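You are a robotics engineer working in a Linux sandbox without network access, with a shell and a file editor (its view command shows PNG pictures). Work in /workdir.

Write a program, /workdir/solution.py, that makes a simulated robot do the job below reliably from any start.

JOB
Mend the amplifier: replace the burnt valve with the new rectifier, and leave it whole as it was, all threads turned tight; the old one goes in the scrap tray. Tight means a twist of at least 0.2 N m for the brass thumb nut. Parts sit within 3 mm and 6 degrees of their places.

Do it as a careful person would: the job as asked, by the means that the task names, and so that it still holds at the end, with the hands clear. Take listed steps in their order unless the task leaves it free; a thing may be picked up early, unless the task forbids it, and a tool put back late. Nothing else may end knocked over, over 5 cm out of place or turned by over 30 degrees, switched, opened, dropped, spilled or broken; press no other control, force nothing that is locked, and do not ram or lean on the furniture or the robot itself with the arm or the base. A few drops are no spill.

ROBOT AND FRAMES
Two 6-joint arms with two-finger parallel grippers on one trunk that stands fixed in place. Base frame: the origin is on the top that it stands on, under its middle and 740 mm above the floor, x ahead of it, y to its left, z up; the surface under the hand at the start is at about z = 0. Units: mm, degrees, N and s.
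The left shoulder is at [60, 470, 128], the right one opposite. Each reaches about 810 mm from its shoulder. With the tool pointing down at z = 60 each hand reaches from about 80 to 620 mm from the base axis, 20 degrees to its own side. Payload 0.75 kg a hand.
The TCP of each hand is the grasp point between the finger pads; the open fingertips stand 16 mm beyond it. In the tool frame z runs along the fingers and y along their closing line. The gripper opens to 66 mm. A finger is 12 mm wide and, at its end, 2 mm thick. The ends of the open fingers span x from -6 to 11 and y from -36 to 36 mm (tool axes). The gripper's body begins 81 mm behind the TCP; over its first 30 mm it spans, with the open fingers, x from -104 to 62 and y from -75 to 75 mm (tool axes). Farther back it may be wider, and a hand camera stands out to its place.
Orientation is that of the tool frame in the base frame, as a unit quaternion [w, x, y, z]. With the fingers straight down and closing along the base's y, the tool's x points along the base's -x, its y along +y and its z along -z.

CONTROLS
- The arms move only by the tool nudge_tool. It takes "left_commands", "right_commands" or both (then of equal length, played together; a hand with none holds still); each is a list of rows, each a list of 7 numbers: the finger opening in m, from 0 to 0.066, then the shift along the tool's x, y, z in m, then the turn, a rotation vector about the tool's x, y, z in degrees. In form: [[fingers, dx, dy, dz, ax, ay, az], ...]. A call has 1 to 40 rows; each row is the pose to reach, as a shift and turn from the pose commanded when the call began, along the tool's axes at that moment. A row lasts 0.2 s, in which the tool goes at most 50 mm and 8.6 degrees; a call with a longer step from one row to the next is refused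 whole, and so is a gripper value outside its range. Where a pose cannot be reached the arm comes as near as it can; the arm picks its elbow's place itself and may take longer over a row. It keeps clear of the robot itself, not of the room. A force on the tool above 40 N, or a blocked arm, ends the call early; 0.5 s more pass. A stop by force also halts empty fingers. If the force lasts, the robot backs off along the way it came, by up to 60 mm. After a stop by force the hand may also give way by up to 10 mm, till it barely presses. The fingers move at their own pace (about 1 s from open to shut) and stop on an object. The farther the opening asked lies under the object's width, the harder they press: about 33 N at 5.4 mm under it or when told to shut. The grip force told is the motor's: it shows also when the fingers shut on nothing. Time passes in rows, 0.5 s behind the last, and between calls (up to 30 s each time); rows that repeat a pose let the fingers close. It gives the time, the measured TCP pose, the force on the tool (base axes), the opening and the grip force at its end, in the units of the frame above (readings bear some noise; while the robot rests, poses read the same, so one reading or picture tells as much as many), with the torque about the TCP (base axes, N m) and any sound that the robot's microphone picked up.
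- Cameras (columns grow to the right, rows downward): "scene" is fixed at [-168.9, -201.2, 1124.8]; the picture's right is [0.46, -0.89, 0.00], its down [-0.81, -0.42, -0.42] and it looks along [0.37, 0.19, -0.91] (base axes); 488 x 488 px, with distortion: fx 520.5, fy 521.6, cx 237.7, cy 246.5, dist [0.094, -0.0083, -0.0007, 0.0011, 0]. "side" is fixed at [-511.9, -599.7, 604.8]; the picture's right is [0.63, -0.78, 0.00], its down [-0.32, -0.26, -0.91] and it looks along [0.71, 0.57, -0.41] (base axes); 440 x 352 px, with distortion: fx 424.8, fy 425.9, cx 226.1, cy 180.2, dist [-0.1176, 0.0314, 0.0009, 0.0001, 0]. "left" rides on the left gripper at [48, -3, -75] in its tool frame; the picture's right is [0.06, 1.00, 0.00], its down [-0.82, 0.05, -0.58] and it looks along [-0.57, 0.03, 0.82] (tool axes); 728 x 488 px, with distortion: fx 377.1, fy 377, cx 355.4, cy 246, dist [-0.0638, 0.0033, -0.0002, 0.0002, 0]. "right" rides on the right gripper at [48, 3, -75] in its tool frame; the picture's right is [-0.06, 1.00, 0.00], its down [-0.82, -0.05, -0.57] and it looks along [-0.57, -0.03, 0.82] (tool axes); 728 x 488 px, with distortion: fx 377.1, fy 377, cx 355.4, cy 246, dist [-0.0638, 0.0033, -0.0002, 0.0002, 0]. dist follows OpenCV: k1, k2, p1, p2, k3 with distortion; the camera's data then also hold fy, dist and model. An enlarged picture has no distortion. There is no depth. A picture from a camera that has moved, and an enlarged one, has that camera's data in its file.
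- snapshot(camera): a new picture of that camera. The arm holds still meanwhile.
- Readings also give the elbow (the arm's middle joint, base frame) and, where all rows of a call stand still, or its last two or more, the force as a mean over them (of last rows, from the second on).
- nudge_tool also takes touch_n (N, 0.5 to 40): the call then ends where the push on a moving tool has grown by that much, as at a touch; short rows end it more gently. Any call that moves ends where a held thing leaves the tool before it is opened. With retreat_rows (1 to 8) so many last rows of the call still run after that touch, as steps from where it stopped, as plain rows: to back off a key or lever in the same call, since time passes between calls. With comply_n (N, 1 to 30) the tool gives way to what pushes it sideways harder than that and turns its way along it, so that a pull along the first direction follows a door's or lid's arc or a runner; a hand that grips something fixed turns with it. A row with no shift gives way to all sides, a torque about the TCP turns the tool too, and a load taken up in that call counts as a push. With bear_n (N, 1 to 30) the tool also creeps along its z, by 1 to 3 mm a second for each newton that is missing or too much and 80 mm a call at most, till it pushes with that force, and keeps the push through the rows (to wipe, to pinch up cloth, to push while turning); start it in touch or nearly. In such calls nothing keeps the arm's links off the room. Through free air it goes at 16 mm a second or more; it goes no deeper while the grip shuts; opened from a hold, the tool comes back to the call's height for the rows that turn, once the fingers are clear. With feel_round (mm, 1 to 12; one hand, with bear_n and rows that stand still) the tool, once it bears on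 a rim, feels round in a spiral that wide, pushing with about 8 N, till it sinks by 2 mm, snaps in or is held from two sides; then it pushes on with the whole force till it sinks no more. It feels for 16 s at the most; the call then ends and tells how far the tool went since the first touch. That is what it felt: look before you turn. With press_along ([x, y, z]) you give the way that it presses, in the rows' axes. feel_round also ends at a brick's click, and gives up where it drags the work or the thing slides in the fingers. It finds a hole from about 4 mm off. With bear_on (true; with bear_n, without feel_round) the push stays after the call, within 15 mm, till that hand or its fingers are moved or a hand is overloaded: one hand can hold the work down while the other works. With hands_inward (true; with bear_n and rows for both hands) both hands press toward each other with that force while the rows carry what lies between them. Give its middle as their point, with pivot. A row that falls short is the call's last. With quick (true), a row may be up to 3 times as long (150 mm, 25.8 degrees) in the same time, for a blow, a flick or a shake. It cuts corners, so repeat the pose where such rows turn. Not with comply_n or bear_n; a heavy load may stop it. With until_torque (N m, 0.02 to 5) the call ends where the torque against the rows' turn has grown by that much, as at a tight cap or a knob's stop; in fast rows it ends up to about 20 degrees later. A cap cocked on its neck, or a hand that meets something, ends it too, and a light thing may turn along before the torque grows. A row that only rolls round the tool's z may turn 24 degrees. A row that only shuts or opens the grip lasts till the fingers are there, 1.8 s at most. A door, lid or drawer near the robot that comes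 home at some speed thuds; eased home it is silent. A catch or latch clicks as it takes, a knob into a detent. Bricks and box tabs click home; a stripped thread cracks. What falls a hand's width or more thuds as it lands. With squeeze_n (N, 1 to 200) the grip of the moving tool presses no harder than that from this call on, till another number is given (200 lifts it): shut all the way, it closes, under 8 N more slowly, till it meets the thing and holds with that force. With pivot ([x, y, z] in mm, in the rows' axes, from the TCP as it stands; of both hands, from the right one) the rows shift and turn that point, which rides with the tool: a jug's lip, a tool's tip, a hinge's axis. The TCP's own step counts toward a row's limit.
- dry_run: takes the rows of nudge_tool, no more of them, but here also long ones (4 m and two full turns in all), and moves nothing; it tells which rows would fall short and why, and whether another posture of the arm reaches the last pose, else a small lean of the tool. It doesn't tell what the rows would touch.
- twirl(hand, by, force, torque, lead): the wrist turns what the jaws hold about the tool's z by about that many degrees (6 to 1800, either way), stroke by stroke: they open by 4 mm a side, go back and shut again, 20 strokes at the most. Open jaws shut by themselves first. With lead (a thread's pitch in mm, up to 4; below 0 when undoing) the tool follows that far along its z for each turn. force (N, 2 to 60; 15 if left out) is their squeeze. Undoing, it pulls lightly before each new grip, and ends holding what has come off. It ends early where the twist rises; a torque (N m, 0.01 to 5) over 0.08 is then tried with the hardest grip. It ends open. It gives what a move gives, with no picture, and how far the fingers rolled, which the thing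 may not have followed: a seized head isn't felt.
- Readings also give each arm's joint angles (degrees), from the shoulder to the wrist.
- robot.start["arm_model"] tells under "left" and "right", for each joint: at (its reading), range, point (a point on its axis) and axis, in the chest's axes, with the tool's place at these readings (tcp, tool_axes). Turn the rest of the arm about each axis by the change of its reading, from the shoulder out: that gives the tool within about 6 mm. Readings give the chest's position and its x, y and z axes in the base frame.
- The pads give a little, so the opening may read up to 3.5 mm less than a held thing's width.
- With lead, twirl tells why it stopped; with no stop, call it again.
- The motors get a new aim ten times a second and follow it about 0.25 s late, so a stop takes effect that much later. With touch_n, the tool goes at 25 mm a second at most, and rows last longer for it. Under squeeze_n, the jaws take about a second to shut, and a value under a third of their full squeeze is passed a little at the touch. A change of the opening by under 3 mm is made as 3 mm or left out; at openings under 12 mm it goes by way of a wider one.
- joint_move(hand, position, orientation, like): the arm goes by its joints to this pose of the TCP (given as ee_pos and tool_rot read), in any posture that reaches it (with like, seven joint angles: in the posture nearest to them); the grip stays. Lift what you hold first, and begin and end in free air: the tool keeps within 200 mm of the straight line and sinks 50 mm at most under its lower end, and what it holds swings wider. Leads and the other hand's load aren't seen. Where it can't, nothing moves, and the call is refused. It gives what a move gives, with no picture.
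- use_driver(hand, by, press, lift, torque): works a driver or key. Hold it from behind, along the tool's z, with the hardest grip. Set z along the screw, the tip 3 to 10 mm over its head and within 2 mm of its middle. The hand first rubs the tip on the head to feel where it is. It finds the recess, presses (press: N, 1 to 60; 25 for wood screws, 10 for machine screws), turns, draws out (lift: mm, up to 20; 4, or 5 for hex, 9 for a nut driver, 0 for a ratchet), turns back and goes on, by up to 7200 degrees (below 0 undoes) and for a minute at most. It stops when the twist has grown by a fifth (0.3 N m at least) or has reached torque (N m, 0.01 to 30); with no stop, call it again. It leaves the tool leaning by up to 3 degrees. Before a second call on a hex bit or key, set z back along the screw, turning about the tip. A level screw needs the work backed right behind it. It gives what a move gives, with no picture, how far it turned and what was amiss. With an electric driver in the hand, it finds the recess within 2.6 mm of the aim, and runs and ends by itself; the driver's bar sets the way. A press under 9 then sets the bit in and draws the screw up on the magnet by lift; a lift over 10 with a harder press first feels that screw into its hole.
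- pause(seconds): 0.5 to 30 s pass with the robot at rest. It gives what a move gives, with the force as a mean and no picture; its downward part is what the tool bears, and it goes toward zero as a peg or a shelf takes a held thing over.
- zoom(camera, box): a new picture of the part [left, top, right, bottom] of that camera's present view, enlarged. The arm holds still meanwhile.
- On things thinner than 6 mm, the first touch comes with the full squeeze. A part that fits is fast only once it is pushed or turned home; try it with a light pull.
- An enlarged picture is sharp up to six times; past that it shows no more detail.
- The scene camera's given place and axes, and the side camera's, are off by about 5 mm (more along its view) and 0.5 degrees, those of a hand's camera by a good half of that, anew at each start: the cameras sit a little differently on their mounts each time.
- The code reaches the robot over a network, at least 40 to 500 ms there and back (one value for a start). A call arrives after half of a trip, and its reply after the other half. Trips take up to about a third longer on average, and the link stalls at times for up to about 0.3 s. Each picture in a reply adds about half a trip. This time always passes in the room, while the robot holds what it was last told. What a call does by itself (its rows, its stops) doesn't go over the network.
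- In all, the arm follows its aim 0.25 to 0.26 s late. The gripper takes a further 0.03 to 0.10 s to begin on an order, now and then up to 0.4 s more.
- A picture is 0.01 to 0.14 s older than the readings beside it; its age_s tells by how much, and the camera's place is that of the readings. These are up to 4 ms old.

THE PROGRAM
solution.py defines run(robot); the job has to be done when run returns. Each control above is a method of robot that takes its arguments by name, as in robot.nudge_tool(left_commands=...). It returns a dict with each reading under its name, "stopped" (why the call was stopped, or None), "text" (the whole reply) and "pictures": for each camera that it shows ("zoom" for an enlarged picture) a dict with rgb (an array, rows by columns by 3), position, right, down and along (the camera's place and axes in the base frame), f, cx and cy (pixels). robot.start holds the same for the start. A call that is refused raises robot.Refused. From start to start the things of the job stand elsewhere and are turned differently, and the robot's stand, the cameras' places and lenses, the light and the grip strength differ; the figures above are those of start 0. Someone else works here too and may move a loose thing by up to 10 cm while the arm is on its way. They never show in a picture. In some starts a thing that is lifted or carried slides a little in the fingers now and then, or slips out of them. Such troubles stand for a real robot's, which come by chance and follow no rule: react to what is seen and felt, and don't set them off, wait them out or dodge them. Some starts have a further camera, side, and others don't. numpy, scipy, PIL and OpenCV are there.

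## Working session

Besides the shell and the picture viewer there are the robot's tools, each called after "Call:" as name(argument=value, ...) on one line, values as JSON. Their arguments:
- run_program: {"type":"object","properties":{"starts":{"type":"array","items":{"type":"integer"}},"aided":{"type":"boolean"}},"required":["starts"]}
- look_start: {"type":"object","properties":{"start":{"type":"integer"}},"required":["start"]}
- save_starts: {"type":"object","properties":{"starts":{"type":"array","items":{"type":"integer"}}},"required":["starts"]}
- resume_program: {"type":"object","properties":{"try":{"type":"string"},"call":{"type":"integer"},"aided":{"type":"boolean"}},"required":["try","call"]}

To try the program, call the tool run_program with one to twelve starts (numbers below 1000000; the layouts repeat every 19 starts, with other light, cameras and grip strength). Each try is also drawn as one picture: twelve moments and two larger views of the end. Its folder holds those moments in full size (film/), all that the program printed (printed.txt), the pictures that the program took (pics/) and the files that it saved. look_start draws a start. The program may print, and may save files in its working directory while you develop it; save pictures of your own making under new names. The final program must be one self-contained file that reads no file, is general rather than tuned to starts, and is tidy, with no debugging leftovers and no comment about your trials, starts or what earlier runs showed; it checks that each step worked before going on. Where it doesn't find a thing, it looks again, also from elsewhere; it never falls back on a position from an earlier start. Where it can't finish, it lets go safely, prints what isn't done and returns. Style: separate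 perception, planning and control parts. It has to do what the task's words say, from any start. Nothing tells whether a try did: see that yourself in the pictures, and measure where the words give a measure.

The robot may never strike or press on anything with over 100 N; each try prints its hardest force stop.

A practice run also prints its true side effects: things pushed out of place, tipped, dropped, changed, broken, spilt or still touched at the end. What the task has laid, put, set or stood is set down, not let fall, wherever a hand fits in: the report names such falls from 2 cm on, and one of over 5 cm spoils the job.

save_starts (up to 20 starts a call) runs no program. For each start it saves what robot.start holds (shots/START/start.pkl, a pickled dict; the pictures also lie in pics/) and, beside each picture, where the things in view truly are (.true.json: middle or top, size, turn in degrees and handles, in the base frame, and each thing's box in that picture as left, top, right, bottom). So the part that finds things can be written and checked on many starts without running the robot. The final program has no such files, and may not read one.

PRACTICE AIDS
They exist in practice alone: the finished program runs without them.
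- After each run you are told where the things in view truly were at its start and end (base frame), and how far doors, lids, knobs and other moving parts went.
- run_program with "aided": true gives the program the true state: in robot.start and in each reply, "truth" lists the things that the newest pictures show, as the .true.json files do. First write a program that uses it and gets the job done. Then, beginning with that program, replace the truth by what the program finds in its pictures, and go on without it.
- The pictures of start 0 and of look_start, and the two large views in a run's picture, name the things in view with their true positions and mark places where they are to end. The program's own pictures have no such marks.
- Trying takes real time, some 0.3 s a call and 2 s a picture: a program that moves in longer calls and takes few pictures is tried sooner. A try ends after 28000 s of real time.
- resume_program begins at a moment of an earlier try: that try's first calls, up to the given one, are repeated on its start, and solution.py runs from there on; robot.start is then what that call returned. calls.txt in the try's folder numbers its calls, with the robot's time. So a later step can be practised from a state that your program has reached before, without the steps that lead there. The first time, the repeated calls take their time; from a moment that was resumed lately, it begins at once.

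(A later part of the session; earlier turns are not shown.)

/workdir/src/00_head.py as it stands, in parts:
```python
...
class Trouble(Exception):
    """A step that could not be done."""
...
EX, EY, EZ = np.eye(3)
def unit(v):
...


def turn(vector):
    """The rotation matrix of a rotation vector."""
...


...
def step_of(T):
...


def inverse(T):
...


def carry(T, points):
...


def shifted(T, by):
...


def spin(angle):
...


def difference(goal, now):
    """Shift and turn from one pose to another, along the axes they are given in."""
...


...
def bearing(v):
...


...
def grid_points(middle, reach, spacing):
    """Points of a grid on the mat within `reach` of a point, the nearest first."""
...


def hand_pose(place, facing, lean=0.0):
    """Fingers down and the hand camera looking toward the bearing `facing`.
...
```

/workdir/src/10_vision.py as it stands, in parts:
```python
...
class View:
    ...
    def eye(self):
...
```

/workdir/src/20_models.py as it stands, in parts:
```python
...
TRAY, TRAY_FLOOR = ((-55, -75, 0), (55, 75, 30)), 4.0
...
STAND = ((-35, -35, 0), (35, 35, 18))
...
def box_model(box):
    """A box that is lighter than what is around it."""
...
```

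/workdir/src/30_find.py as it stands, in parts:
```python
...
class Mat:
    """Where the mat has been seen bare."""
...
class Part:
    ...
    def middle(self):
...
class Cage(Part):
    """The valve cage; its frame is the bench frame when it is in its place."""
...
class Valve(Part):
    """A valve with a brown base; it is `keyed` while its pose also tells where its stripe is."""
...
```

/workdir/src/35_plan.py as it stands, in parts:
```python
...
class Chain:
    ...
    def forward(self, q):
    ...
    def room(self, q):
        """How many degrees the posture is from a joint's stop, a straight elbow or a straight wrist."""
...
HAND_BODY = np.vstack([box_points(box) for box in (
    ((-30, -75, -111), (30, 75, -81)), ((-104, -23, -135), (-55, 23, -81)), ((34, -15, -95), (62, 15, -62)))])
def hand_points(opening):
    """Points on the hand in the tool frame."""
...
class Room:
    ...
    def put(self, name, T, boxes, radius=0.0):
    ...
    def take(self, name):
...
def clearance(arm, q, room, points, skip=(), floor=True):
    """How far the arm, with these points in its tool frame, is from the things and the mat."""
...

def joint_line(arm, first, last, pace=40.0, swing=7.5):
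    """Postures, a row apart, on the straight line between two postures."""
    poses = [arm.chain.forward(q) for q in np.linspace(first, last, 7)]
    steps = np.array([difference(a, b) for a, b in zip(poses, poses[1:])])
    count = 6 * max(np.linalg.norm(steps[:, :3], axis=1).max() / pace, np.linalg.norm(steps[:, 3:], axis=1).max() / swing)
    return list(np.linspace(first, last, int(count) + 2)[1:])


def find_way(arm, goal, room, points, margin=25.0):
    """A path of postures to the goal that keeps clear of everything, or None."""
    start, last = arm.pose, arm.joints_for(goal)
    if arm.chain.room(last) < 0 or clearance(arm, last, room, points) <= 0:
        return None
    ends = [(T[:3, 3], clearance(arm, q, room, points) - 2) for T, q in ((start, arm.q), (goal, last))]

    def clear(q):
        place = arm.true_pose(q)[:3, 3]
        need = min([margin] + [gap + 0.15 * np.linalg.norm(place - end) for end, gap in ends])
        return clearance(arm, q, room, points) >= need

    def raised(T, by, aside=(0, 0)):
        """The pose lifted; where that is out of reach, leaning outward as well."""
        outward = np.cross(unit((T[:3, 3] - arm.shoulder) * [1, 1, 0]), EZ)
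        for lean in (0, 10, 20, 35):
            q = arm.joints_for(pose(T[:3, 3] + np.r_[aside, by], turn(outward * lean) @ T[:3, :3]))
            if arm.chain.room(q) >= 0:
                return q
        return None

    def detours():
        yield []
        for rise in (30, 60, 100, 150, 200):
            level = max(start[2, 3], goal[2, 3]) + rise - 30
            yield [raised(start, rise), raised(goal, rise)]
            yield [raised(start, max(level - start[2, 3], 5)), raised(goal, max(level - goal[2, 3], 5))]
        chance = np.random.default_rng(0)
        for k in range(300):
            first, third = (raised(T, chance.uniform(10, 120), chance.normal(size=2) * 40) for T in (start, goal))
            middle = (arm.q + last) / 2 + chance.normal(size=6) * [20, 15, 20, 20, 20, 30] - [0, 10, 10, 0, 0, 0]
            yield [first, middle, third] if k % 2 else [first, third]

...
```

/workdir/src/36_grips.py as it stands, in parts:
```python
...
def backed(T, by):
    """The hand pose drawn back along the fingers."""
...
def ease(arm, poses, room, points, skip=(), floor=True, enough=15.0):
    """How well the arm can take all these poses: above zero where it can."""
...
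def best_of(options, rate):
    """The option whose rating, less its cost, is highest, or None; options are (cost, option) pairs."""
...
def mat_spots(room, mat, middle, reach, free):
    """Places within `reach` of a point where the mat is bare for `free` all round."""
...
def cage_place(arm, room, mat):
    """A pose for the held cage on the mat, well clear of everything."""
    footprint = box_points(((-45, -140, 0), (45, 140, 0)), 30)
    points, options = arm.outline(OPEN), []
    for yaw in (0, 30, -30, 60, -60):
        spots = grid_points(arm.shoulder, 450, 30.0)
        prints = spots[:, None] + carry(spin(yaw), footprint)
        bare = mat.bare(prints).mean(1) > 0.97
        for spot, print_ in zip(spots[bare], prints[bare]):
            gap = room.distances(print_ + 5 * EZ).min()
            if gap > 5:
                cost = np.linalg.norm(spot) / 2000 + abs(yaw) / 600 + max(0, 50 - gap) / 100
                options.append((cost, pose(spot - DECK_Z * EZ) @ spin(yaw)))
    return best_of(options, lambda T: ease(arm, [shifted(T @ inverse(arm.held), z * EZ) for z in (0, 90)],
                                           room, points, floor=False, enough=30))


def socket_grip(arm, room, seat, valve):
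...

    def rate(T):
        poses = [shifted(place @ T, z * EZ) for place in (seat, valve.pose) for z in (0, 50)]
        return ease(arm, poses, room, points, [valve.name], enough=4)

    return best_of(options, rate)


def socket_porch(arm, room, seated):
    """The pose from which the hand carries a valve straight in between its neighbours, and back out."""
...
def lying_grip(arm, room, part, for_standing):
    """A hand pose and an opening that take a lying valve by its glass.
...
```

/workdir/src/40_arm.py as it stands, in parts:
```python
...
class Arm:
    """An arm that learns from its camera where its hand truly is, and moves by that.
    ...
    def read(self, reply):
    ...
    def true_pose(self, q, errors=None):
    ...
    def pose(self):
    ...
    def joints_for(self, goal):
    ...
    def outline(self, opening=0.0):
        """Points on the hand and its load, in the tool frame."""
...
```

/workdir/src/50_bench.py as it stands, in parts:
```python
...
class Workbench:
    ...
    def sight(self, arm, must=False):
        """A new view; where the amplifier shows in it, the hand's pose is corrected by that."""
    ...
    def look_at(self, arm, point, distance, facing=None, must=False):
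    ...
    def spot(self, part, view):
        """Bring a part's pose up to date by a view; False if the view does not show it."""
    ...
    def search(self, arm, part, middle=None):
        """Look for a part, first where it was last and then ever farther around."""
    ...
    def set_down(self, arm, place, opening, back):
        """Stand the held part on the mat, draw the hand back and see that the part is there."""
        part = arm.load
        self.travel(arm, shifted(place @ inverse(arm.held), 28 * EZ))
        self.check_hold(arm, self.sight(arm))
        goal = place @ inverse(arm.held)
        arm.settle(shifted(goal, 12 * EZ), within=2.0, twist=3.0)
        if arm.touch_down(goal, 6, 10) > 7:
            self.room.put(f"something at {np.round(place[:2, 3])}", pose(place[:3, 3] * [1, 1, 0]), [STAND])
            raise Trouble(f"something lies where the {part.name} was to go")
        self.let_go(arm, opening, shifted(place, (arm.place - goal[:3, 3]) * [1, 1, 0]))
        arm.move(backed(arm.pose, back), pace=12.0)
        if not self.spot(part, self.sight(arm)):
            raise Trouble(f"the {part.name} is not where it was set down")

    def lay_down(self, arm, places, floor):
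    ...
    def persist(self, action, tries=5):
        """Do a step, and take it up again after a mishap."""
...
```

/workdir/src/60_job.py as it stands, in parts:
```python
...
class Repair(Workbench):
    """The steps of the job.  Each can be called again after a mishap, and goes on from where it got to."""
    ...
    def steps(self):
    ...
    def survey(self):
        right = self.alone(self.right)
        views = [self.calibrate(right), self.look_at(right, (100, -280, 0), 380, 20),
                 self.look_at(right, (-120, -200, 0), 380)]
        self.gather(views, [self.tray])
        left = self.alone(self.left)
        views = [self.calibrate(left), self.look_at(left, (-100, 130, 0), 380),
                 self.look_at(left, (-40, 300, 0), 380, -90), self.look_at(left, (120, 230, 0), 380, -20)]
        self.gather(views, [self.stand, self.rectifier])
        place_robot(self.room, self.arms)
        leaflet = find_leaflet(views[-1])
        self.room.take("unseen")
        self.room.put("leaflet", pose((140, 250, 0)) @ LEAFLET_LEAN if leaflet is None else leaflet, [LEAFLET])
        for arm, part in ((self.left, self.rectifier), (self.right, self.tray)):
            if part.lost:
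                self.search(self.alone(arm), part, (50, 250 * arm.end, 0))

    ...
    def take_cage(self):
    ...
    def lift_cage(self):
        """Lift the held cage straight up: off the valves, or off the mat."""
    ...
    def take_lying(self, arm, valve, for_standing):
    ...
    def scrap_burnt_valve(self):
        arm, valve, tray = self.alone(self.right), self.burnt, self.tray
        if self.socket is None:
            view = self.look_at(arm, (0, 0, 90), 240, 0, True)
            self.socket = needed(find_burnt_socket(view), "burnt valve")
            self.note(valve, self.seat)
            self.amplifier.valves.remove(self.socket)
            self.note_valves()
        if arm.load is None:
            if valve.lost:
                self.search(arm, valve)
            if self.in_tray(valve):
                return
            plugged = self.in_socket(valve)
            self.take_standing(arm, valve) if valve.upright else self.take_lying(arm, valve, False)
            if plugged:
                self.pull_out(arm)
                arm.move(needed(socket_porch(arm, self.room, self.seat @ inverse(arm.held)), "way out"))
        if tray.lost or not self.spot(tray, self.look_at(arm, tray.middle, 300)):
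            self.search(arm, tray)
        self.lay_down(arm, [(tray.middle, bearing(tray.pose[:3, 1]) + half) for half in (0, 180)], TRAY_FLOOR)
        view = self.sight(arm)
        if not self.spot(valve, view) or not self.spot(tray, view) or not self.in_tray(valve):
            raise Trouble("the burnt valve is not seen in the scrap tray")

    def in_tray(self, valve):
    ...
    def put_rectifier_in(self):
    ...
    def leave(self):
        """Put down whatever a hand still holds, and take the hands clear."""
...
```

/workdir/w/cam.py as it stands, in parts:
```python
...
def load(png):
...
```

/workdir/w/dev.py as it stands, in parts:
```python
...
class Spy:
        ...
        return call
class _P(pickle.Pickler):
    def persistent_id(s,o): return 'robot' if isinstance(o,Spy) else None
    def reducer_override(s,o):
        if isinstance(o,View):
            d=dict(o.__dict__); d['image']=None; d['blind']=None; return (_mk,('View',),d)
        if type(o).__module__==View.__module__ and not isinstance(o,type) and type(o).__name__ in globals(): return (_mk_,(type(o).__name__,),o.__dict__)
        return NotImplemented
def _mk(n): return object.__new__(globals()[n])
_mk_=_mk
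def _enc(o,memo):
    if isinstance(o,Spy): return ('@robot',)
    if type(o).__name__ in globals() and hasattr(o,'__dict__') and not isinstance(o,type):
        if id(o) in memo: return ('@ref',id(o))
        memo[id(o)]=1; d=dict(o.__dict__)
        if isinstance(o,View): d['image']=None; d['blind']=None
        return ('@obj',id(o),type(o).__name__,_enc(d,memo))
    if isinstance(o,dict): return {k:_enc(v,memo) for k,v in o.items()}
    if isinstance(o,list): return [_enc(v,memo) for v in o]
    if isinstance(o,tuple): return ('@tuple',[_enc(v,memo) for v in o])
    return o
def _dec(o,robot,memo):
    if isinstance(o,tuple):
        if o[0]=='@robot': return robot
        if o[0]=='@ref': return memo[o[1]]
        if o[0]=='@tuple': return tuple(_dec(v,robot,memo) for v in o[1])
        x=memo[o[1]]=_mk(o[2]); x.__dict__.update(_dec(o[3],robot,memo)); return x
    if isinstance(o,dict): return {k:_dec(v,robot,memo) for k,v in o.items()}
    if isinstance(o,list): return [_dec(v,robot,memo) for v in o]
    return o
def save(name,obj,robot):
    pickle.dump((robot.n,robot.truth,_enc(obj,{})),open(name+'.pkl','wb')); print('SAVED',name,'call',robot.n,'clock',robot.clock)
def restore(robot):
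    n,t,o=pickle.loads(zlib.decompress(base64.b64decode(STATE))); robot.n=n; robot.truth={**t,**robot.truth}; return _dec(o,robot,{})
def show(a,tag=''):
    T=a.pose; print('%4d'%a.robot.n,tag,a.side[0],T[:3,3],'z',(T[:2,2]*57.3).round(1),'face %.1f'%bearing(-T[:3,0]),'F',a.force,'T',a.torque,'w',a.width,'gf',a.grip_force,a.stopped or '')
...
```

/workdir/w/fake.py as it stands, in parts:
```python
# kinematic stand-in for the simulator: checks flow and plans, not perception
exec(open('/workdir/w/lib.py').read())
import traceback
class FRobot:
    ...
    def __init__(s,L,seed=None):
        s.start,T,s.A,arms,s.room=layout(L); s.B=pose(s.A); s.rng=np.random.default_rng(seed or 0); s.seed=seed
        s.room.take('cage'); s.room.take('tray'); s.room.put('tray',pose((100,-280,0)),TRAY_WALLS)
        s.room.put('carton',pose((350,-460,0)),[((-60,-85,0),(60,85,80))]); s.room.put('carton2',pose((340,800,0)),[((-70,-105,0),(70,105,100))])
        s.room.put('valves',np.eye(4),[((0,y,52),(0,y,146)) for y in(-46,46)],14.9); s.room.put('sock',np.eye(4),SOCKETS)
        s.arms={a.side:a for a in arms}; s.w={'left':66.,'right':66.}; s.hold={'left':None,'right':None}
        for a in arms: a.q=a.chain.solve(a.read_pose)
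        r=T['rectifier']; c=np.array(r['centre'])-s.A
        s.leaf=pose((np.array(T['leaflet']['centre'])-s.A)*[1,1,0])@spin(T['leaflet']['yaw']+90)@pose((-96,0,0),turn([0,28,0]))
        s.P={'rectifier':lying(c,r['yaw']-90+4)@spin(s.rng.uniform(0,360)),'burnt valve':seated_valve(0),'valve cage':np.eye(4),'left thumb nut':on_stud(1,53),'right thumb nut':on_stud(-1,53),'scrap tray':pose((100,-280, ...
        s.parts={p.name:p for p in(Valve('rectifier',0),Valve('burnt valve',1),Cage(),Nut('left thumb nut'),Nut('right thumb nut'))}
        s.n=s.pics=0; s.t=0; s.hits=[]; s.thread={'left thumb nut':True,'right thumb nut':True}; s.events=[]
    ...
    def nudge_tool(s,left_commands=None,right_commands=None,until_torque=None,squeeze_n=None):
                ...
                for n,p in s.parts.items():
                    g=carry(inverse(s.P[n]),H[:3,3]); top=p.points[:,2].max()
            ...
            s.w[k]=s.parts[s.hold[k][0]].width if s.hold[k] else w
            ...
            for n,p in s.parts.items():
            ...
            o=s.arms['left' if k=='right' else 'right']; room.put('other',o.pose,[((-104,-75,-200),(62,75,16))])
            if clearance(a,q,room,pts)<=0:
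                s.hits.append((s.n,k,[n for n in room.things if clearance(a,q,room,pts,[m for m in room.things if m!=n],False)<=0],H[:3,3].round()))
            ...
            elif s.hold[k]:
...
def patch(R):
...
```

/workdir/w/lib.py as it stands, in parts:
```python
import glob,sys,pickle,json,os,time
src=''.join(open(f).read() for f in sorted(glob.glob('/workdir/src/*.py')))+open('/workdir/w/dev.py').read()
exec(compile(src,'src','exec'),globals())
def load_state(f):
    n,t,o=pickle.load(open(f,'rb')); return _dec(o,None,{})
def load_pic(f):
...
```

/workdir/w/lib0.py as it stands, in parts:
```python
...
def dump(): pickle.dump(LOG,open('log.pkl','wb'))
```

```bash
cd /workdir && python3 - <<'EOF'
import re
p='w/fake.py'; s=open(p).read()
s=s.replace("(Valve('rectifier',0),Valve('burnt valve',1),Cage(),","(Cage(),Valve('rectifier',0),Valve('burnt valve',1),")
s=s.replace("            if clearance(a,q,room,pts)<=0:","            if abs(H[0,3])<5 and abs(abs(H[1,3])-112)<4 and H[2,3]<125: room.take('valve cage')\n            if clearance(a,q,room,pts)<=0:")
open(p,'w').write(s)
p='src/60_job.py'; s=open(p).read()
s=s.replace('''        self.room.take("unseen")
''','''        self.room.put("unseen", np.eye(4), [((280, -900, 0), (600, 900, 110))])
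''')
open(p,'w').write(s)
EOF
export OMP_NUM_THREADS=1; time python3 w/fake.py 0 2>&1 | tail -20
```

```text
0 None [np.False_, np.False_, np.False_, np.False_, np.True_] 0:2c/0p/3s/0cpu 1:17c/9p/21s/1cpu 2:45c/5p/156s/4cpu 3:46c/5p/160s/5cpu 4:26c/4p/35s/2cpu [[75.0, 312.0], [-75.0, -187.0], [105.0, -550.0]] TROUBLE the burnt valve is not seen in the scrap tray @ 5:34c/6p/51s/2cpu TROUBLE the rectifier is not where it was set down @stand_up>set_down TROUBLE the rectifier is not where it was set down @stand_up>set_down TROUBLE the rectifier is not where it was set down @stand_up>set_down TROUBLE the rectifier is not where it was set down @stand_up>set_down TROUBLE the rectifier is not where it was set down @stand_up>set_down FAILED put the new rectifier in
    HIT (118, 'right', 'load', ['burnt valve']) [ -0.   0. 170.]
real	0m29.091s
user	0m28.875s
sys	0m0.196s
```

```bash
cd /workdir && python3 - <<'EOF'
p='src/50_bench.py'; s=open(p).read()
s=s.replace('''        if not self.spot(part, self.sight(arm)):
            raise Trouble(f"the {part.name} is not where it was set down")
''','''        if not self.spot(part, self.sight(arm)):
            self.search(arm, part)
''')
open(p,'w').write(s)
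p='src/60_job.py'; s=open(p).read()
s=s.replace('''        view = self.sight(arm)
        if not self.spot(valve, view) or not self.spot(tray, view) or not self.in_tray(valve):''','''        view = self.look_at(arm, tray.middle, 260)
        if not self.spot(valve, view) or not self.spot(tray, view) or not self.in_tray(valve):''')
open(p,'w').write(s)
EOF
export OMP_NUM_THREADS=1; (python3 w/fake.py 0 1 2 3 4 5 6 7 8 9 > /tmp/f1.txt 2>&1 &  python3 w/fake.py 10 11 12 13 14 15 16 17 18 > /tmp/f2.txt 2>&1; wait); cat /tmp/f1.txt /tmp/f2.txt | grep -v "'load', \['burnt valve'\]\|'load', \['rectifier'\]" | cut -c1-900
```

```text
Still running in the background as job /tmp/bash_jobs.1000/c59a00526e7d (pid 4183).
```

```bash
cd /workdir && python3 - <<'EOF'
p='w/dev.py'; s=open(p).read()
a=s.index('class _P('); b=s.index('def _mk(n)')
s=s[:a]+s[b:]
s=s.replace("_mk_=_mk\n","")
s=s.replace('''    if isinstance(o,Spy): return ('@robot',)
''','''    if isinstance(o,Spy): return ('@robot',)
    if type(o).__name__=='function': return ('@fn',o.__name__)
    if isinstance(o,Mat): return ('@mat',[(cv2.imencode('.png',(v.image[...,0]>200).astype(np.uint8)*255)[1].tobytes(),cv2.imencode('.png',v.blind.astype(np.uint8))[1].tobytes(),_enc(v,memo)) for v in o.views])
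''')
s=s.replace('''        if o[0]=='@ref': return memo[o[1]]
''','''        if o[0]=='@ref': return memo[o[1]]
        if o[0]=='@fn': return globals().get(o[1])
        if o[0]=='@mat':
            m=Mat()
            for im,bl,v in o[1]:
                v=_dec(v,robot,memo); v.image=np.dstack([cv2.imdecode(np.frombuffer(im,np.uint8),0).astype(np.float32)]*3); v.blind=cv2.imdecode(np.frombuffer(bl,np.uint8),0)>0; m.views.append(v)
            return m
''')
s=s.replace('''x.__dict__.update(_dec(o[3],robot,memo)); return x''','''x.__dict__.update(_dec(o[3],robot,memo))
        if o[2]=='Box': x.model=box_model(TRAY if 'tray' in x.name else STAND)
        return x''')
a=s.index('def save(name'); 
s=s[:a]+'''def restore(robot):
    n,t,k,o=pickle.loads(zlib.decompress(base64.b64decode(STATE))); robot.n=n; robot.truth={**t,**robot.truth}; return k,_dec(o,robot,{})
'''
open(p,'w').write(s)
p='w/lib.py'; s=open(p).read()
s=s.replace("n,t,o=pickle.load(open(f,'rb'))","n,t,k,o=pickle.load(open(f,'rb'))")
open(p,'w').write(s)
EOF
cat > w/e.py <<'EOF'
import sys, traceback, functools
class D: f=None; depth=0; robot=None; rep=None; step=0; views=[]; notes=[]; fit=None; A=None
def say(*a):
    D.f.write('%4d %5.0f '%(D.robot.n,D.robot.clock)+' '*D.depth+' '.join(str(x) for x in a)+'\n'); D.f.flush()
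def fmt(x):
    if isinstance(x,Arm): return x.side[0].upper()
    if isinstance(x,Part): return x.name
    if isinstance(x,View): return 'pic%d'%getattr(x,'no',-1)
    if isinstance(x,Fit): return 'fit(%.2f/%d x=%s)'%(x.support,x.count,x.x.round(1))
    if isinstance(x,np.ndarray) and x.shape==(4,4): return 'T(%s b%.1f z%s)'%(x[:3,3].round(1),bearing(x[:3,0]),(x[:3,2]*[57.3,57.3,1]).round(1))
    if isinstance(x,np.ndarray): return str(x.round(1)) if x.size<8 else 'arr'
    if isinstance(x,(float,np.floating)): return '%.2f'%x
    if isinstance(x,(tuple,list)): return '('+','.join(fmt(v) for v in x)+')' if len(x)<5 else 'list%d'%len(x)
    if callable(x) or isinstance(x,(Room,Mat,Workbench)): return ''
    return str(x)
def keep(tag):
    pickle.dump((D.robot.n,D.robot.truth,D.step,_enc(D.rep,{})),open('st_%04d_%s.pkl'%(D.robot.n,tag),'wb')); pickle.dump(D.views,open('views.pkl','wb'))
def trace(owner,name,enter=True,state=False,after=None):
    f=getattr(owner,name) if owner else globals()[name]
    @functools.wraps(f)
    def g(*a,**k):
        if state: keep(name)
        if enter: say('>'+name,*[fmt(x) for x in a],*['%s=%s'%(n,fmt(x)) for n,x in k.items()])
        D.depth+=1; t=time.process_time()
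        try: r=f(*a,**k)
        except Trouble as e:
            if not hasattr(e,'said'): e.said=1; say('!! TROUBLE',e)
            raise
        finally: D.depth-=1
        t=time.process_time()-t
        if after or r is not None or not enter: say('='+name,*([] if enter else [fmt(x) for x in a]),'->',fmt(r),after(*a) if after else '','cpu%.0f'%t if t>3 else '')
        return r
    setattr(owner,name,g) if owner else globals().__setitem__(name,g)
def truth_of(part):
    n={'left thumb nut':'nut+1','right thumb nut':'nut-1','stand':'valve stand'}.get(part.name,part.name); t=D.robot.truth.get(n)
    if t is None or D.A is None or part.pose is None: return ''
    return 'mid %s true %s yaw %s tilt %s'%(part.middle.round(1),(np.array(t['centre'])-D.A),t['yaw'],t['tilt'])
def instrument():
    for n in 'take_cage set_down lay_down plug_in start_nut screw_down tighten lower_cage find_stripe take_standing take_lying stand_up pull_out take_nut lift_nut search'.split(): trace(Repair,n,state=True)
    for n in 'travel rest look_at approach close_in grasp let_go calibrate nut_height reach_nut unscrew wrench lift_cage watch_cage check_cage leave'.split(): trace(Repair,n)
    trace(Repair,'spot',False,after=lambda s,p,v:truth_of(p))
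    trace(Repair,'check_hold',True,after=lambda s,a,*r:'held '+fmt(a.held)+' at '+fmt(a.pose@a.held))
    for n in 'settle touch_down tug strain'.split(): trace(Arm,n)
    for n in 'find_amplifier find_leaflet find_burnt_socket stripe_bearing nut_place cage_grip cage_place socket_grip socket_porch lying_grip standing_place nut_grip'.split(): trace(None,n,False)
    fe=fit_edges
    def fit_edges2(*a,**k): D.fit=r=fe(*a,**k); D.notes.append('%.2f/%d'%(r.support,r.count)); return r
    globals()['fit_edges']=fit_edges2
    def fits(): r=' '.join(D.notes[-12:]); D.notes=[]; return r
    for cls,n in ((Arm,'sight'),(Arm,'calibrate_mount')):
        def wrap_(f,n):
            def g(a,*r):
                D.notes=[]; T=a.pose@a.mount; ok=f(a,*r); say(n,fmt(a),ok,fits(),'moved',difference(a.pose@a.mount,T).round(1))
                if n=='sight' and D.views[-1]['no']==r[1].no: D.views[-1].update(pose=a.pose@a.mount,hand=a.pose,sighted=ok)
                return ok
            return g
        setattr(cls,n,wrap_(getattr(cls,n),n))
    for n in('spot','check_hold','nut_height','watch_cage'):
        def wrap2(f):
            def g(*a,**k):
                D.notes=[]
                try: return f(*a,**k)
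                finally: say('  fits',fits())
            return g
        setattr(Repair,n,wrap2(getattr(Repair,n)))
    av=Arm.view
    def view(a,p):
        v=av(a,p); v.no=D.robot.pics; D.views.append(dict(no=v.no,call=D.robot.n,side=a.side,pose=v.pose,hand=a.pose,width=a.width,load=a.load and a.load.name,held=a.held,pos=np.array(p['position']),f=p['f'],amp=copy.deepcopy(D.rep.amplifier.__dict__),truth=dict(D.robot.truth),parts={q.name:q.pose for q in [D.rep.cage,D.rep.burnt,D.rep.rectifier,D.rep.tray,*D.rep.nuts.values()]})); say('pic',v.no,a.side,'zoom' if p['f']>450 else ''); return v
    Arm.view=view
    rd=Arm.read; last={}
    def read(a,r):
        rd(a,r)
        if D.rep is None: return
        T=a.pose; ex=[l for l in a.text.split('\n') if l.startswith('heard')]
        say('.',a.side[0],T[:3,3].round(1),'z',(T[:2,2]*57.3).round(1),'f%.1f'%bearing(-T[:3,0]),'F',a.force,'Tz %.2f'%a.torque[2],'w',a.width,'gf',a.grip_force,a.stopped or '',*ex)
    Arm.read=read
    rc=Repair.recover
    def recover(s):
        e=sys.exc_info(); msg='%d: %s @%s'%(D.robot.n,e[1],'>'.join(f.name for f in traceback.extract_tb(e[2]) if f.name not in('g','persist','<lambda>'))); say('RECOVER',msg); print(msg); rc(s); keep('recovered')
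    Repair.recover=recover
STOP=globals().get('STOP',99)
def run(robot):
    D.robot=robot=Spy(robot); D.f=open('log.txt','w'); instrument()
    first,rep=restore(robot) if 'STATE' in globals() else (0,Repair(robot))
    D.rep=rep
    if 'valve stand' in robot.truth and 'amplifier chassis' in robot.truth: D.A=np.r_[np.array(robot.truth['amplifier chassis']['centre'][:2])-[40,0],0]
    try:
        for D.step,(name,act) in enumerate(rep.steps()):
            if D.step<first: continue
            if D.step>STOP: return
            say('#### STEP',D.step,name); keep('step%d'%D.step)
            try: rep.persist(act)
            except Trouble as t: print('STOPPED in',name,':',t); break
        else: print('ALL STEPS DONE')
        rep.leave()
    except Exception:
        say(traceback.format_exc()); print(traceback.format_exc()[-700:])
    finally:
        print('calls',robot.n,'pics',robot.pics,'clock',robot.clock); keep('end')
EOF
cat /tmp/f1.txt /tmp/f2.txt | grep -v "'load', \['burnt valve'\]\|'load', \['rectifier'\]" | cut -c1-900
```

```text
0 None [np.False_, np.False_, np.False_, np.False_, np.True_] 0:2c/0p/3s/0cpu 1:17c/9p/21s/1cpu 2:45c/5p/156s/5cpu 3:46c/5p/160s/5cpu 4:26c/4p/35s/2cpu [[75.0, 312.0], [-75.0, -187.0], [105.0, -550.0]] 5:29c/5p/46s/2cpu TROUBLE the rectifier is not in its socket @ TROUBLE the rectifier is not in its socket @ TROUBLE the rectifier is not in its socket @ TROUBLE the rectifier is not in its socket @ TROUBLE the rectifier is not in its socket @ FAILED put the new rectifier in
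1 None [np.False_, np.False_, np.False_, np.False_, np.False_] 0:2c/0p/6s/0cpu 1:17c/9p/23s/3cpu 2:45c/5p/156s/8cpu 3:46c/5p/161s/9cpu TROUBLE found no clear way for the right arm @set_down>travel>needed TROUBLE found no clear way for the right arm @set_down>travel>needed TROUBLE found no clear way for the right arm @set_down>travel>needed TROUBLE found no clear way for the right arm @set_down>travel>needed TROUBLE found no clear way for the right arm @set_down>travel>needed FAILED take the cage off
2 None [np.False_, np.False_, np.False_, np.False_, np.False_] 0:2c/0p/6s/1cpu 1:17c/9p/22s/3cpu 2:45c/5p/158s/10cpu 3:46c/5p/161s/7cpu TROUBLE found no clear way for the right arm @set_down>travel>needed TROUBLE found no clear way for the right arm @set_down>travel>needed TROUBLE found no clear way for the right arm @set_down>travel>needed TROUBLE found no clear way for the right arm @set_down>travel>needed TROUBLE found no clear way for the right arm @set_down>travel>needed FAILED take the cage off
10 None [np.False_, np.False_, np.False_, np.False_, np.False_] 0:2c/0p/4s/0cpu 1:17c/9p/23s/1cpu 2:45c/5p/157s/5cpu 3:47c/5p/163s/5cpu TROUBLE found no clear way for the right arm @set_down>travel>needed TROUBLE found no clear way for the right arm @set_down>travel>needed TROUBLE found no clear way for the right arm @set_down>travel>needed TROUBLE found no clear way for the right arm @set_down>travel>needed TROUBLE found no clear way for the right arm @set_down>travel>needed FAILED take the cage off
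11 None [np.False_, np.False_, np.False_, np.False_, np.False_] 0:2c/0p/4s/0cpu 1:17c/9p/23s/3cpu 2:45c/5p/156s/9cpu 3:46c/5p/161s/10cpu TROUBLE found no clear way for the right arm @set_down>travel>needed TROUBLE found no clear way for the right arm @set_down>travel>needed TROUBLE found no clear way for the right arm @set_down>travel>needed TROUBLE found no clear way for the right arm @set_down>travel>needed TROUBLE found no clear way for the right arm @set_down>travel>needed FAILED take the cage off
12 None [np.False_, np.False_, np.False_, np.False_, np.False_] 0:2c/0p/6s/0cpu 1:17c/9p/23s/2cpu 2:45c/5p/156s/8cpu 3:46c/5p/161s/8cpu TROUBLE found no clear way for the right arm @set_down>travel>needed TROUBLE found no clear way for the right arm @set_down>travel>needed TROUBLE found no clear way for the right arm @set_down>travel>needed TROUBLE found no clear way for the right arm @set_down>travel>needed TROUBLE found no clear way for the right arm @set_down>travel>needed FAILED take the cage off
```

```bash
cd /workdir && kill -- -$(cat /tmp/bash_jobs.1000/c59a00526e7d/pid); cat > /tmp/d1.py <<'EOF'
__name__='x'; exec(open('/workdir/w/fake.py').read())
R=FRobot(1); patch(R); rep=Repair(R)
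for n,a in rep.steps()[:4]: a()
pickle.dump(0,open('/tmp/x','wb'))
rep.take_cage(); rep.lift_cage(); arm=rep.right
print('held',step_of(arm.held),'hand',arm.pose[:3,3],arm.q)
P=cage_place(arm,rep.room,rep.mat); print(step_of(P)); goal=shifted(P@inverse(arm.held),28*EZ); q=arm.joints_for(goal); print(q, clearance(arm,q,rep.room,arm.outline()),clearance(arm,arm.q,rep.room,arm.outline()))
for qq in (arm.q,q):
  print({n:round(clearance(arm,qq,rep.room,arm.outline(),[m for m in rep.room.things if m!=n],False)) for n in rep.room.things})
print([p.pose[:3,3] for p in rep.nuts.values()], arm.shoulder, arm.chain.limits)
EOF
OMP_NUM_THREADS=1 python3 /tmp/d1.py
```

```text
held [  24.83   -0.    140.83  122.05 -122.05  -10.68] hand [ -0.  -0. 253.] [ 83.66  34.45  34.41   1.12 101.23  -6.06]
[-264.81 -140.18  -50.      0.      0.      0.  ]
[120.55  13.16  94.05  -5.59  64.3   32.57] 27.999985618418137 13.999831802563506
{'left plate': 226, 'left drum': 214, 'left box': 248, 'right plate': 303, 'right drum': 187, 'right box': 289, 'mast foot': 71, 'mast': 80, 'unseen': 258, 'chassis': 66, 'valves': 14, 'stud 1': 98, 'stud -1': 98, 'scrap tray': 154, 'stand': 159, 'rectifier': 152, 'leaflet': 209, 'left thumb nut': 164, 'right thumb nut': 179}
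{'left plate': 171, 'left drum': 171, 'left box': 171, 'right plate': 171, 'right drum': 171, 'right box': 171, 'mast foot': 73, 'mast': 47, 'unseen': 171, 'chassis': 171, 'valves': 171, 'stud 1': 171, 'stud -1': 171, 'scrap tray': 171, 'stand': 171, 'rectifier': 126, 'leaflet': 171, 'left thumb nut': 171, 'right thumb nut': 171}
[array([-25., 212.,   0.]), array([ -50., -237.,    0.])] [ -54.81 -530.18  127.9 ] [[-175.  175.]
 [-104.   70.]
 [   2.  178.]
 [-175.  175.]
 [-105.  126.]
 [-175.  175.]]
```

```bash
cd /workdir && python3 - <<'EOF'
p='src/35_plan.py'; s=open(p).read()
a=s.index('def joint_line'); 
s=s[:a]+'''def joint_line(arm, first, last, pace=40.0, swing=7.5):
    """Postures, a row apart, on the straight line between two postures."""
    poses = [arm.chain.forward(q) for q in np.linspace(first, last, 7)]
    shift, angle = np.max([np.linalg.norm(difference(a, b).reshape(2, 3), axis=1) for a, b in zip(poses, poses[1:])], 0)
    return list(np.linspace(first, last, int(6 * max(shift / pace, angle / swing)) + 2)[1:])


def find_way(arm, goal, room, points, tries=600, margin=25.0):
    """A path of postures to the goal that keeps clear of everything, or None.

    Where neither the straight way nor one over the top will do, so many random detours are tried.
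    """
    start, last = arm.pose, arm.joints_for(goal)
    if arm.chain.room(last) < 0 or clearance(arm, last, room, points) <= 0:
        return None
    ends = [(T[:3, 3], clearance(arm, q, room, points) - 2) for T, q in ((start, arm.q), (goal, last))]

    def clear(q):
        place = arm.true_pose(q)[:3, 3]
        need = min([margin] + [gap + 0.15 * np.linalg.norm(place - end) for end, gap in ends])
        return clearance(arm, q, room, points) >= need

    def raised(T, by, aside=(0, 0)):
        """The pose lifted; where that is out of reach, leaning outward as well."""
        outward = np.cross(unit((T[:3, 3] - arm.shoulder) * [1, 1, 0]), EZ)
        for lean in (0, 10, 20, 35):
            q = arm.joints_for(pose(T[:3, 3] + np.r_[aside, by], turn(outward * lean) @ T[:3, :3]))
            if arm.chain.room(q) >= 0:
                return q
        return None

    def detours():
        yield []
        for rise in (30, 60, 100, 150, 200):
            top = max(start[2, 3], goal[2, 3]) + rise - 30
            yield [raised(start, rise), raised(goal, rise)]
            yield [raised(start, max(top - start[2, 3], 5)), raised(goal, max(top - goal[2, 3], 5))]
        chance = np.random.default_rng(0)
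        for k in range(tries):
            first, third = (raised(T, chance.uniform(10, 120), chance.normal(size=2) * 40) for T in (start, goal))
            between = arm.true_pose(arm.q + chance.uniform(0.3, 0.7) * (last - arm.q)) @ spin(chance.normal() * 25)
            middle = raised(between, chance.uniform(20, 200), chance.normal(size=2) * 110)
            yield [first, middle, third] if k % 3 else [first, third]

    for vias in detours():
        if all(arm.chain.room(q) >= 0 for q in vias) and all(map(clear, vias)):
            stops = [arm.q] + vias + [last]
            path = [q for a, b in zip(stops, stops[1:]) for q in joint_line(arm, a, b)]
            halves = [(q + p) / 2 for q, p in zip(path, [arm.q] + path)]
            if all(map(clear, halves[2::5] + path + halves)):
                return path
    return None
'''
open(p,'w').write(s)
p='src/36_grips.py'; s=open(p).read()
s=s.replace('''    for yaw in (0, 30, -30, 60, -60):
        spots = grid_points(arm.shoulder, 450, 30.0)
''','''    spots = grid_points(arm.shoulder, 450, 35.0)
    for yaw in (0, 30, -30, 60, -60, -90):
''')
s=s.replace('''    return best_of(options, lambda T: ease(arm, [shifted(T @ inverse(arm.held), z * EZ) for z in (0, 90)],
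                                           room, points, floor=False, enough=30))
''','''
    def rate(T):
        down, over, high = (shifted(T @ inverse(arm.held), z * EZ) for z in (0, 28, 90))
        rating = ease(arm, [down, high], room, points, floor=False, enough=30)
        return rating if rating > 0 and find_way(arm, over, room, points, tries=0) else -1.0

    return best_of(options, rate)
''')
open(p,'w').write(s)
EOF
cat > /tmp/d1.py <<'EOF'
__name__='x'; exec(open('/workdir/w/fake.py').read())
R=FRobot(0); patch(R); rep=Repair(R)
for n,a in rep.steps()[:6]: a()
for n in 'search take_lying find_stripe take_standing plug_in stand_up'.split():
    def w(f,n):
        def g(*a):
            r=f(*a); print(n,a[1].side,step_of(rep.rectifier.pose),step_of(R.P['rectifier']),rep.rectifier.keyed,rep.rectifier.lost); return r
        return g
    setattr(Repair,n,w(getattr(Repair,n),n))
rep.put_rectifier_in()
EOF
OMP_NUM_THREADS=1 python3 /tmp/d1.py & OMP_NUM_THREADS=1 timeout 200 python3 w/fake.py 1; wait
```

```text
take_lying left [-42.09 219.57  15.91 -57.93 -71.15  -4.42] [-42.09 219.57  55.91  -1.12 -98.45 -63.12] False False
search left [-88.31  91.24  15.91 -89.44  47.63  74.18] [-88.31  91.24  15.91 -90.6  -16.73  16.24] False False
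stand_up left [-88.31  91.24  15.91 -89.44  47.63  74.18] [-88.31  91.24  15.91 -90.6  -16.73  16.24] False False
take_lying left [-88.31  91.24  15.91 -89.44  47.63  74.18] [-88.31  91.24  55.91 -90.6  -16.73  16.24] False False
search left [-104.6    88.15   15.91  -76.72   60.37   59.37] [-104.6    88.15   15.91  -91.72   -0.48    0.47] False False
stand_up left [-104.6    88.15   15.91  -76.72   60.37   59.37] [-104.6    88.15   15.91  -91.72   -0.48    0.47] False False
take_lying left [-104.6    88.15   15.91  -76.72   60.37   59.37] [-104.6    88.15   55.91  -91.72   -0.48    0.47] False False
search left [-105.52   88.15   15.91  -75.99   61.01   58.53] [-105.52   88.15   15.91  -91.72    0.42   -0.41] False False
stand_up left [-105.52   88.15   15.91  -75.99   61.01   58.53] [-105.52   88.15   15.91  -91.72    0.42   -0.41] False False
take_lying left [-105.52   88.15   15.91  -75.99   61.01   58.53] [-105.52   88.15   55.91  -91.72    0.42   -0.41] False False
search left [-82.4   93.99  15.91 -94.12  42.02  79.83] [-82.4   93.99  15.91 -89.59 -23.07  22.39] False False
stand_up left [-82.4   93.99  15.91 -94.12  42.02  79.83] [-82.4   93.99  15.91 -89.59 -23.07  22.39] False False
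take_lying left [-82.4   93.99  15.91 -94.12  42.02  79.83] [-82.4   93.99  55.91 -89.59 -23.07  22.39] False False
search left [-91.86  90.05  15.91 -86.68  50.69  70.89] [-91.86  90.05  15.91 -91.04 -13.08  12.7 ] False False
stand_up left [-91.86  90.05  15.91 -86.68  50.69  70.89] [-91.86  90.05  15.91 -91.04 -13.08  12.7 ] False False
take_lying left [-91.86  90.05  15.91 -86.68  50.69  70.89] [-91.86  90.05  55.91 -91.04 -13.08  12.7 ] False False
search left [-87.84  91.43  15.91 -89.81  47.21  74.62] [-87.84  91.43  15.91 -90.53 -17.23  16.72] False False
stand_up left [-87.84  91.43  15.91 -89.81  47.21  74.62] [-87.84  91.43  15.91 -90.53 -17.23  16.72] False False
take_lying left [-87.84  91.43  15.91 -89.81  47.21  74.62] [-87.84  91.43  55.91 -90.53 -17.22  16.72] False False
search left [-103.9    88.16   15.91  -77.27   59.89   59.99] [-103.9    88.16   15.91  -91.71   -1.16    1.12] False False
stand_up left [-103.9    88.16   15.91  -77.27   59.89   59.99] [-103.9    88.16   15.91  -91.71   -1.16    1.12] False False
1 None [np.False_, np.False_, np.False_, np.False_, np.True_] 0:2c/0p/6s/1cpu 1:17c/9p/23s/3cpu 2:45c/5p/156s/8cpu 3:46c/5p/161s/7cpu 4:26c/4p/36s/7cpu [[-25.0, 212.0], [-50.0, -237.0], [155.0, -565.0]] 5:58c/19p/70s/5cpu TROUBLE the rectifier is not in its socket @ TROUBLE the rectifier is not in its socket @ TROUBLE the rectifier is not in its socket @ TROUBLE the rectifier is not in its socket @ TROUBLE the rectifier is not in its socket @ FAILED put the new rectifier in
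    HIT (118, 'right', 'load', ['burnt valve']) [  0.  -0. 170.]Traceback (most recent call last):
  File "/tmp/d1.py", line 10, in <module>
    rep.put_rectifier_in()
    ~~~~~~~~~~~~~~~~~~~~^^
  File "src", line 2231, in put_rectifier_in
x.Trouble: the rectifier is not in its socket
```

```bash
cd /workdir && cat > /tmp/d1.py <<'EOF'
__name__='x'; exec(open('/workdir/w/fake.py').read())
R=FRobot(0); patch(R); rep=Repair(R)
for n,a in rep.steps()[:2]: a()
arm=rep.left; v=rep.rectifier
print(lying_grip(arm,rep.room,v,True))
rep.take_lying(arm,v,True); print(arm.held.round(2), carry(inverse(arm.held), HAND_BODY)[:, 2].min())
spots=mat_spots(rep.room,rep.mat,arm.shoulder,460,50); print(len(spots))
fingers=bearing(inverse(arm.held)[:3,2]); pts=hand_points(60)
for spot in spots[::12]:
    out=spot-arm.shoulder; T=pose(spot)@spin(bearing(out)-fingers); hand=T@inverse(arm.held); q=arm.joints_for(hand)
    tops=[hand_pose(T[:3, 3] + z * EZ, bearing(out) + swing) for z, swing in ((72, 0), (140, 0), (72, 120), (72, -120))]
    print(spot.round(),round(np.linalg.norm(out[:2])),q.round(),[round(ease(arm,[h],rep.room,pts,floor=False),1) for h in [hand,shifted(hand,30*EZ),backed(hand,70)]+tops])
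EOF
OMP_NUM_THREADS=1 python3 /tmp/d1.py
```

```text
(array([[  0.6 ,  -0.67,   0.44, -93.32],
       [ -0.54,  -0.74,  -0.4 , 265.7 ],
       [  0.6 ,   0.  ,  -0.8 ,  17.91],
       [  0.  ,   0.  ,   0.  ,   1.  ]]), 42)
[[ 0.46 -0.34 -0.82 54.06]
 [-0.59 -0.81 -0.    0.  ]
 [-0.66  0.49 -0.57 42.82]
 [ 0.    0.    0.    1.  ]] 53.62338634313353
242
[-205.  385.    0.] 160 [ -52.  -82. -179.   -0.  137.  179.] [-1.0, -1.0, -1.0, 1.0, 1.0, 0.8, 0.8]
[-230.  385.    0.] 177 [ 135.  -81. -179.   -1.   25.    1.] [-1.0, -1.0, -1.0, 1.0, 1.0, 1.0, 1.0]
[-155.  335.    0.] 182 [ 106.  -75. -180.   -0.   20.    0.] [-1.0, -1.0, -1.0, 1.0, 1.0, 1.0, 1.0]
[ 20. 660.   0.] 195 [-50. -63. 180.  -1.   9.   1.] [-1.0, -1.0, -1.0, 1.0, 1.0, 1.0, 1.0]
[ 95. 485.   0.] 202 [  7. -58. 179.  -1.   5.   1.] [-1.0, -1.0, -1.0, 1.0, 1.0, 1.0, 1.0]
[-280.  385.    0.] 215 [ 145.  -49.  177. -179.    3.  179.] [-1.0, -1.0, -1.0, 1.0, 1.0, 1.0, 1.0]
[-130.  285.    0.] 226 [  96.  -43.  176. -180.    8.  180.] [-1.0, -1.0, -1.0, 1.0, 1.0, 1.0, 1.0]
[-305.  385.    0.] 236 [ 148.  -38.  175. -180.   11.  180.] [-1.0, -1.0, -1.0, 1.0, 1.0, 1.0, 1.0]
[ 70. 335.   0.] 247 [  45.  -33.  173. -180.   14.  180.] [-1.0, -1.0, -1.0, 1.0, 1.0, 1.0, 1.0]
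[-55. 760.   0.] 255 [ -79.  -31.  172. -180.   16.  180.] [-1.0, -1.0, -1.0, 1.0, 1.0, 1.0, 1.0]
[ 95. 685.   0.] 266 [ -41.  -27.  170. -180.   18.  180.] [-1.0, -1.0, -1.0, 1.0, 1.0, 1.0, 1.0]
[-155.  235.    0.] 280 [ 100.  -23.  167. -180.   19.  180.] [-1.0, -1.0, -1.0, 1.0, 1.0, 1.0, 1.0]
[ 70. 735.   0.] 285 [ -52.  -22.  166. -180.   20.  180.] [-1.0, -1.0, -1.0, 1.0, 1.0, 1.0, 1.0]
[-80. 210.   0.] 301 [  85.  -18.  164. -180.   21.  180.] [-1.0, -1.0, -1.0, 1.0, 1.0, 1.0, 1.0]
[ 70. 760.   0.] 305 [ -55.  -17.  163. -180.   21.  180.] [-1.0, -1.0, -1.0, 1.0, 1.0, 1.0, 1.0]
[120. 735.   0.] 318 [-45. -14. 161. 180.  21. 180.] [-1.0, -1.0, -1.0, 1.0, 1.0, 1.0, 1.0]
[170. 685.   0.] 326 [-32. -13. 159. 180.  21. 180.] [-1.0, -1.0, -1.0, 1.0, 1.0, 1.0, 1.0]
[-305.  235.    0.] 340 [126. -10. 156. 180.  21. 180.] [-1.0, -1.0, -1.0, 1.0, 1.0, 1.0, 1.0]
[-255.  185.    0.] 358 [115.  -7. 153. 180.  21. 180.] [-1.0, -1.0, -1.0, 1.0, 1.0, 1.0, 1.0]
[-305.  185.    0.] 382 [122.  -3. 148. 180.  20. 180.] [-1.0, -1.0, -1.0, 1.0, 1.0, 1.0, 1.0]
[-255.   85.    0.] 451 [ 109.    7.  134. -180.   16.  180.] [-1.0, -1.0, -1.0, -1.0, -1.0, -1.0, -1.0]
```

```bash
cd /workdir && ls runs/016_start0 | head; ls w; grep -n "" runs/016_start0/printed.txt | head -50; ls runs/016_start0/*.py 2>/dev/null
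```

```text
calls.txt
film
film.png
gu.pkl
log.pkl
pics
printed.txt
s8.pkl
s9.pkl
solution.py
a.png
b1.pkl
build.py
bundle.py
cam.py
dev.py
e.py
err.pkl
fake.py
fing.py
lib.py
lib0.py
lint.py
m1.png
m2.png
m3.png
mont.py
mounts.npy
plot.py
s1.pkl
s10.pkl
s11.pkl
s12.pkl
s13.pkl
s14.pkl
s15.pkl
s16.pkl
s2.pkl
s3.pkl
s5.pkl
s6.pkl
s7.pkl
s8.pkl
s9.pkl
src_old
steps.py
t.py
trk.py
1:   way 16 0.1s
2:   way 10 0.1s
3:   sight True 0.85 374 [ 0.3  -0.39  0.29 -0.06 -0.06  0.01]
4:   way 23 0.2s
5:   sight False 0.00 0 [ 0.74  0.11  0.12  0.01 -0.12  0.05]
6:valve 0.8709677419354839 [-76.42 251.51  15.56] [-42.44  38.48   1.31]
7: 289 at l [-93.66 265.83  21.03] z [ 23.7 -21. ] face 137.8 F [-1.2 -0.1  3.7] T [ 0.06 -0.06  0.01] w 42.0 gf 0.1 
8:[ 1.13  0.28 -0.91 -0.28  0.09 -0.21]
9: 290 grip l [-93.57 265.3   20.59] z [ 23.5 -21.1] face 137.9 F [-4.4 -0.5  4.8] T [ 0.04 -0.1   0.08] w 26.4 gf 33.7 
10:   held fit [-0.24  1.48  1.25  0.04  1.84 -0.91] 0.77 54 [0.11 0.18 0.22 1.64 0.51 1.11]
11:([89.0, 213.0, 58.0], -135.0, 92, [35.0, 80.0])
12:[[  -0.78    0.62    0.   -115.27]
13: [  -0.62   -0.78    0.    152.67]
14: [   0.      0.      1.      0.  ]
15: [   0.      0.      0.      1.  ]]
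16:   way 26 0.4s
17: 295 over l [-119.42  156.07   96.34] z [ 29.9 -37.8] face -52.4 F [ 0.3 -1.9  2.7] T [ 0.02 -0.11  0.07] w 26.4 gf 32.6 
18:   sight True 0.60 207 [ 1.28  0.09  0.56  0.05 -0.32  0.16]
19:   held fit [ 0.42  0.04 -0.15  0.13 -0.23 -0.23] 0.71 50 [0.11 0.22 0.17 1.65 0.54 1.08]
20:([49.0, 112.0, 73.0], 96.0, 1, [26.0, 120.0]) [ 50.48 111.84  74.16] [-0.19  0.71 57.3 ]
21:SAVED s8 call 298 clock 716.9
22:[[-0.018644805914336482, -0.5468195775412459, -0.8370429115695742, 55.50277219967205], [-0.9998262146031441, 0.009972752503803948, 0.015755786083549505, -0.8194888849214584], [-0.0002679512479091433, 0.8371910737025345, -0.5469104856672813, 42.672227975559814], [0.0, 0.0, 0.0, 1.0]] [[-0.7821065599018165, 0.6231447094845195, 0.0, -115.27047696609011], [-0.6231447094845195, -0.7821065599018165, 0.0, 152.67207828115534], [0.0, 0.0, 1.0, 0.0], [0.0, 0.0, 0.0, 1.0]]
23:6 [-114.3   153.49    6.6 ] [-0.37 -0.18 57.3 ] [2.5 3.5 1.9]
24:4 [-114.35  152.84    4.44] [ 0.09  0.19 57.3 ] [1.4 3.3 1.4]
25:2 [-116.24  150.83    3.2 ] [ 0.23  0.43 57.3 ] [-1.7 -1.   3.1]
26:0 [-117.32  151.18    1.52] [ 0.31  0.24 57.3 ] [-2.1  0.4  4.3]
27:-2 [-116.18  150.81    1.38] [-0.18  0.53 57.3 ] [0.2 2.2 8. ]
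28:-4 [-115.59  150.55    1.32] [-0.63  0.79 57.29] [-1.9  6.2 14.8]
29:([47.0, 111.0, 47.0], 96.0, 1, [0.0, 94.0])
30: 306 light l [-119.62  155.83   67.4 ] z [ 30.1 -37.7] face -53.6 F [-0.8  0.4  6.3] T [-0.05 -0.17 -0.06] w 27.5 gf 4.1 
31: 307 34 l [-119.46  156.24   67.1 ] z [ 30.1 -37.5] face -53.5 F [ 1.   1.3 -1.1] T [-0.11 -0.07  0.03] w 34.5 gf 0.1 
32:([47.0, 111.0, 47.0], 95.0, 0, [0.0, 94.0])
33:([47.0, 111.0, 47.0], 95.0, 0, [0.0, 94.0])
34:   way 16 0.4s
35:   sight True 0.81 232 [-0.22  0.16 -1.07  0.09  0.03 -0.03]
36:   way 17 0.2s
37:   sight True 0.82 51 [-0.23 -0.   -0.07  0.    0.14 -0.03]
38:   way 48 1.4s
39:   sight False 1.00 12 [ 0.46  0.24 -0.79  0.11 -0.    0.04]
40:([47.0, 111.0, 47.0], 95.0, 0, [0.0, 94.0])
41:SAVED s9 call 322 clock 752.3
runs/016_start0/solution.py
```

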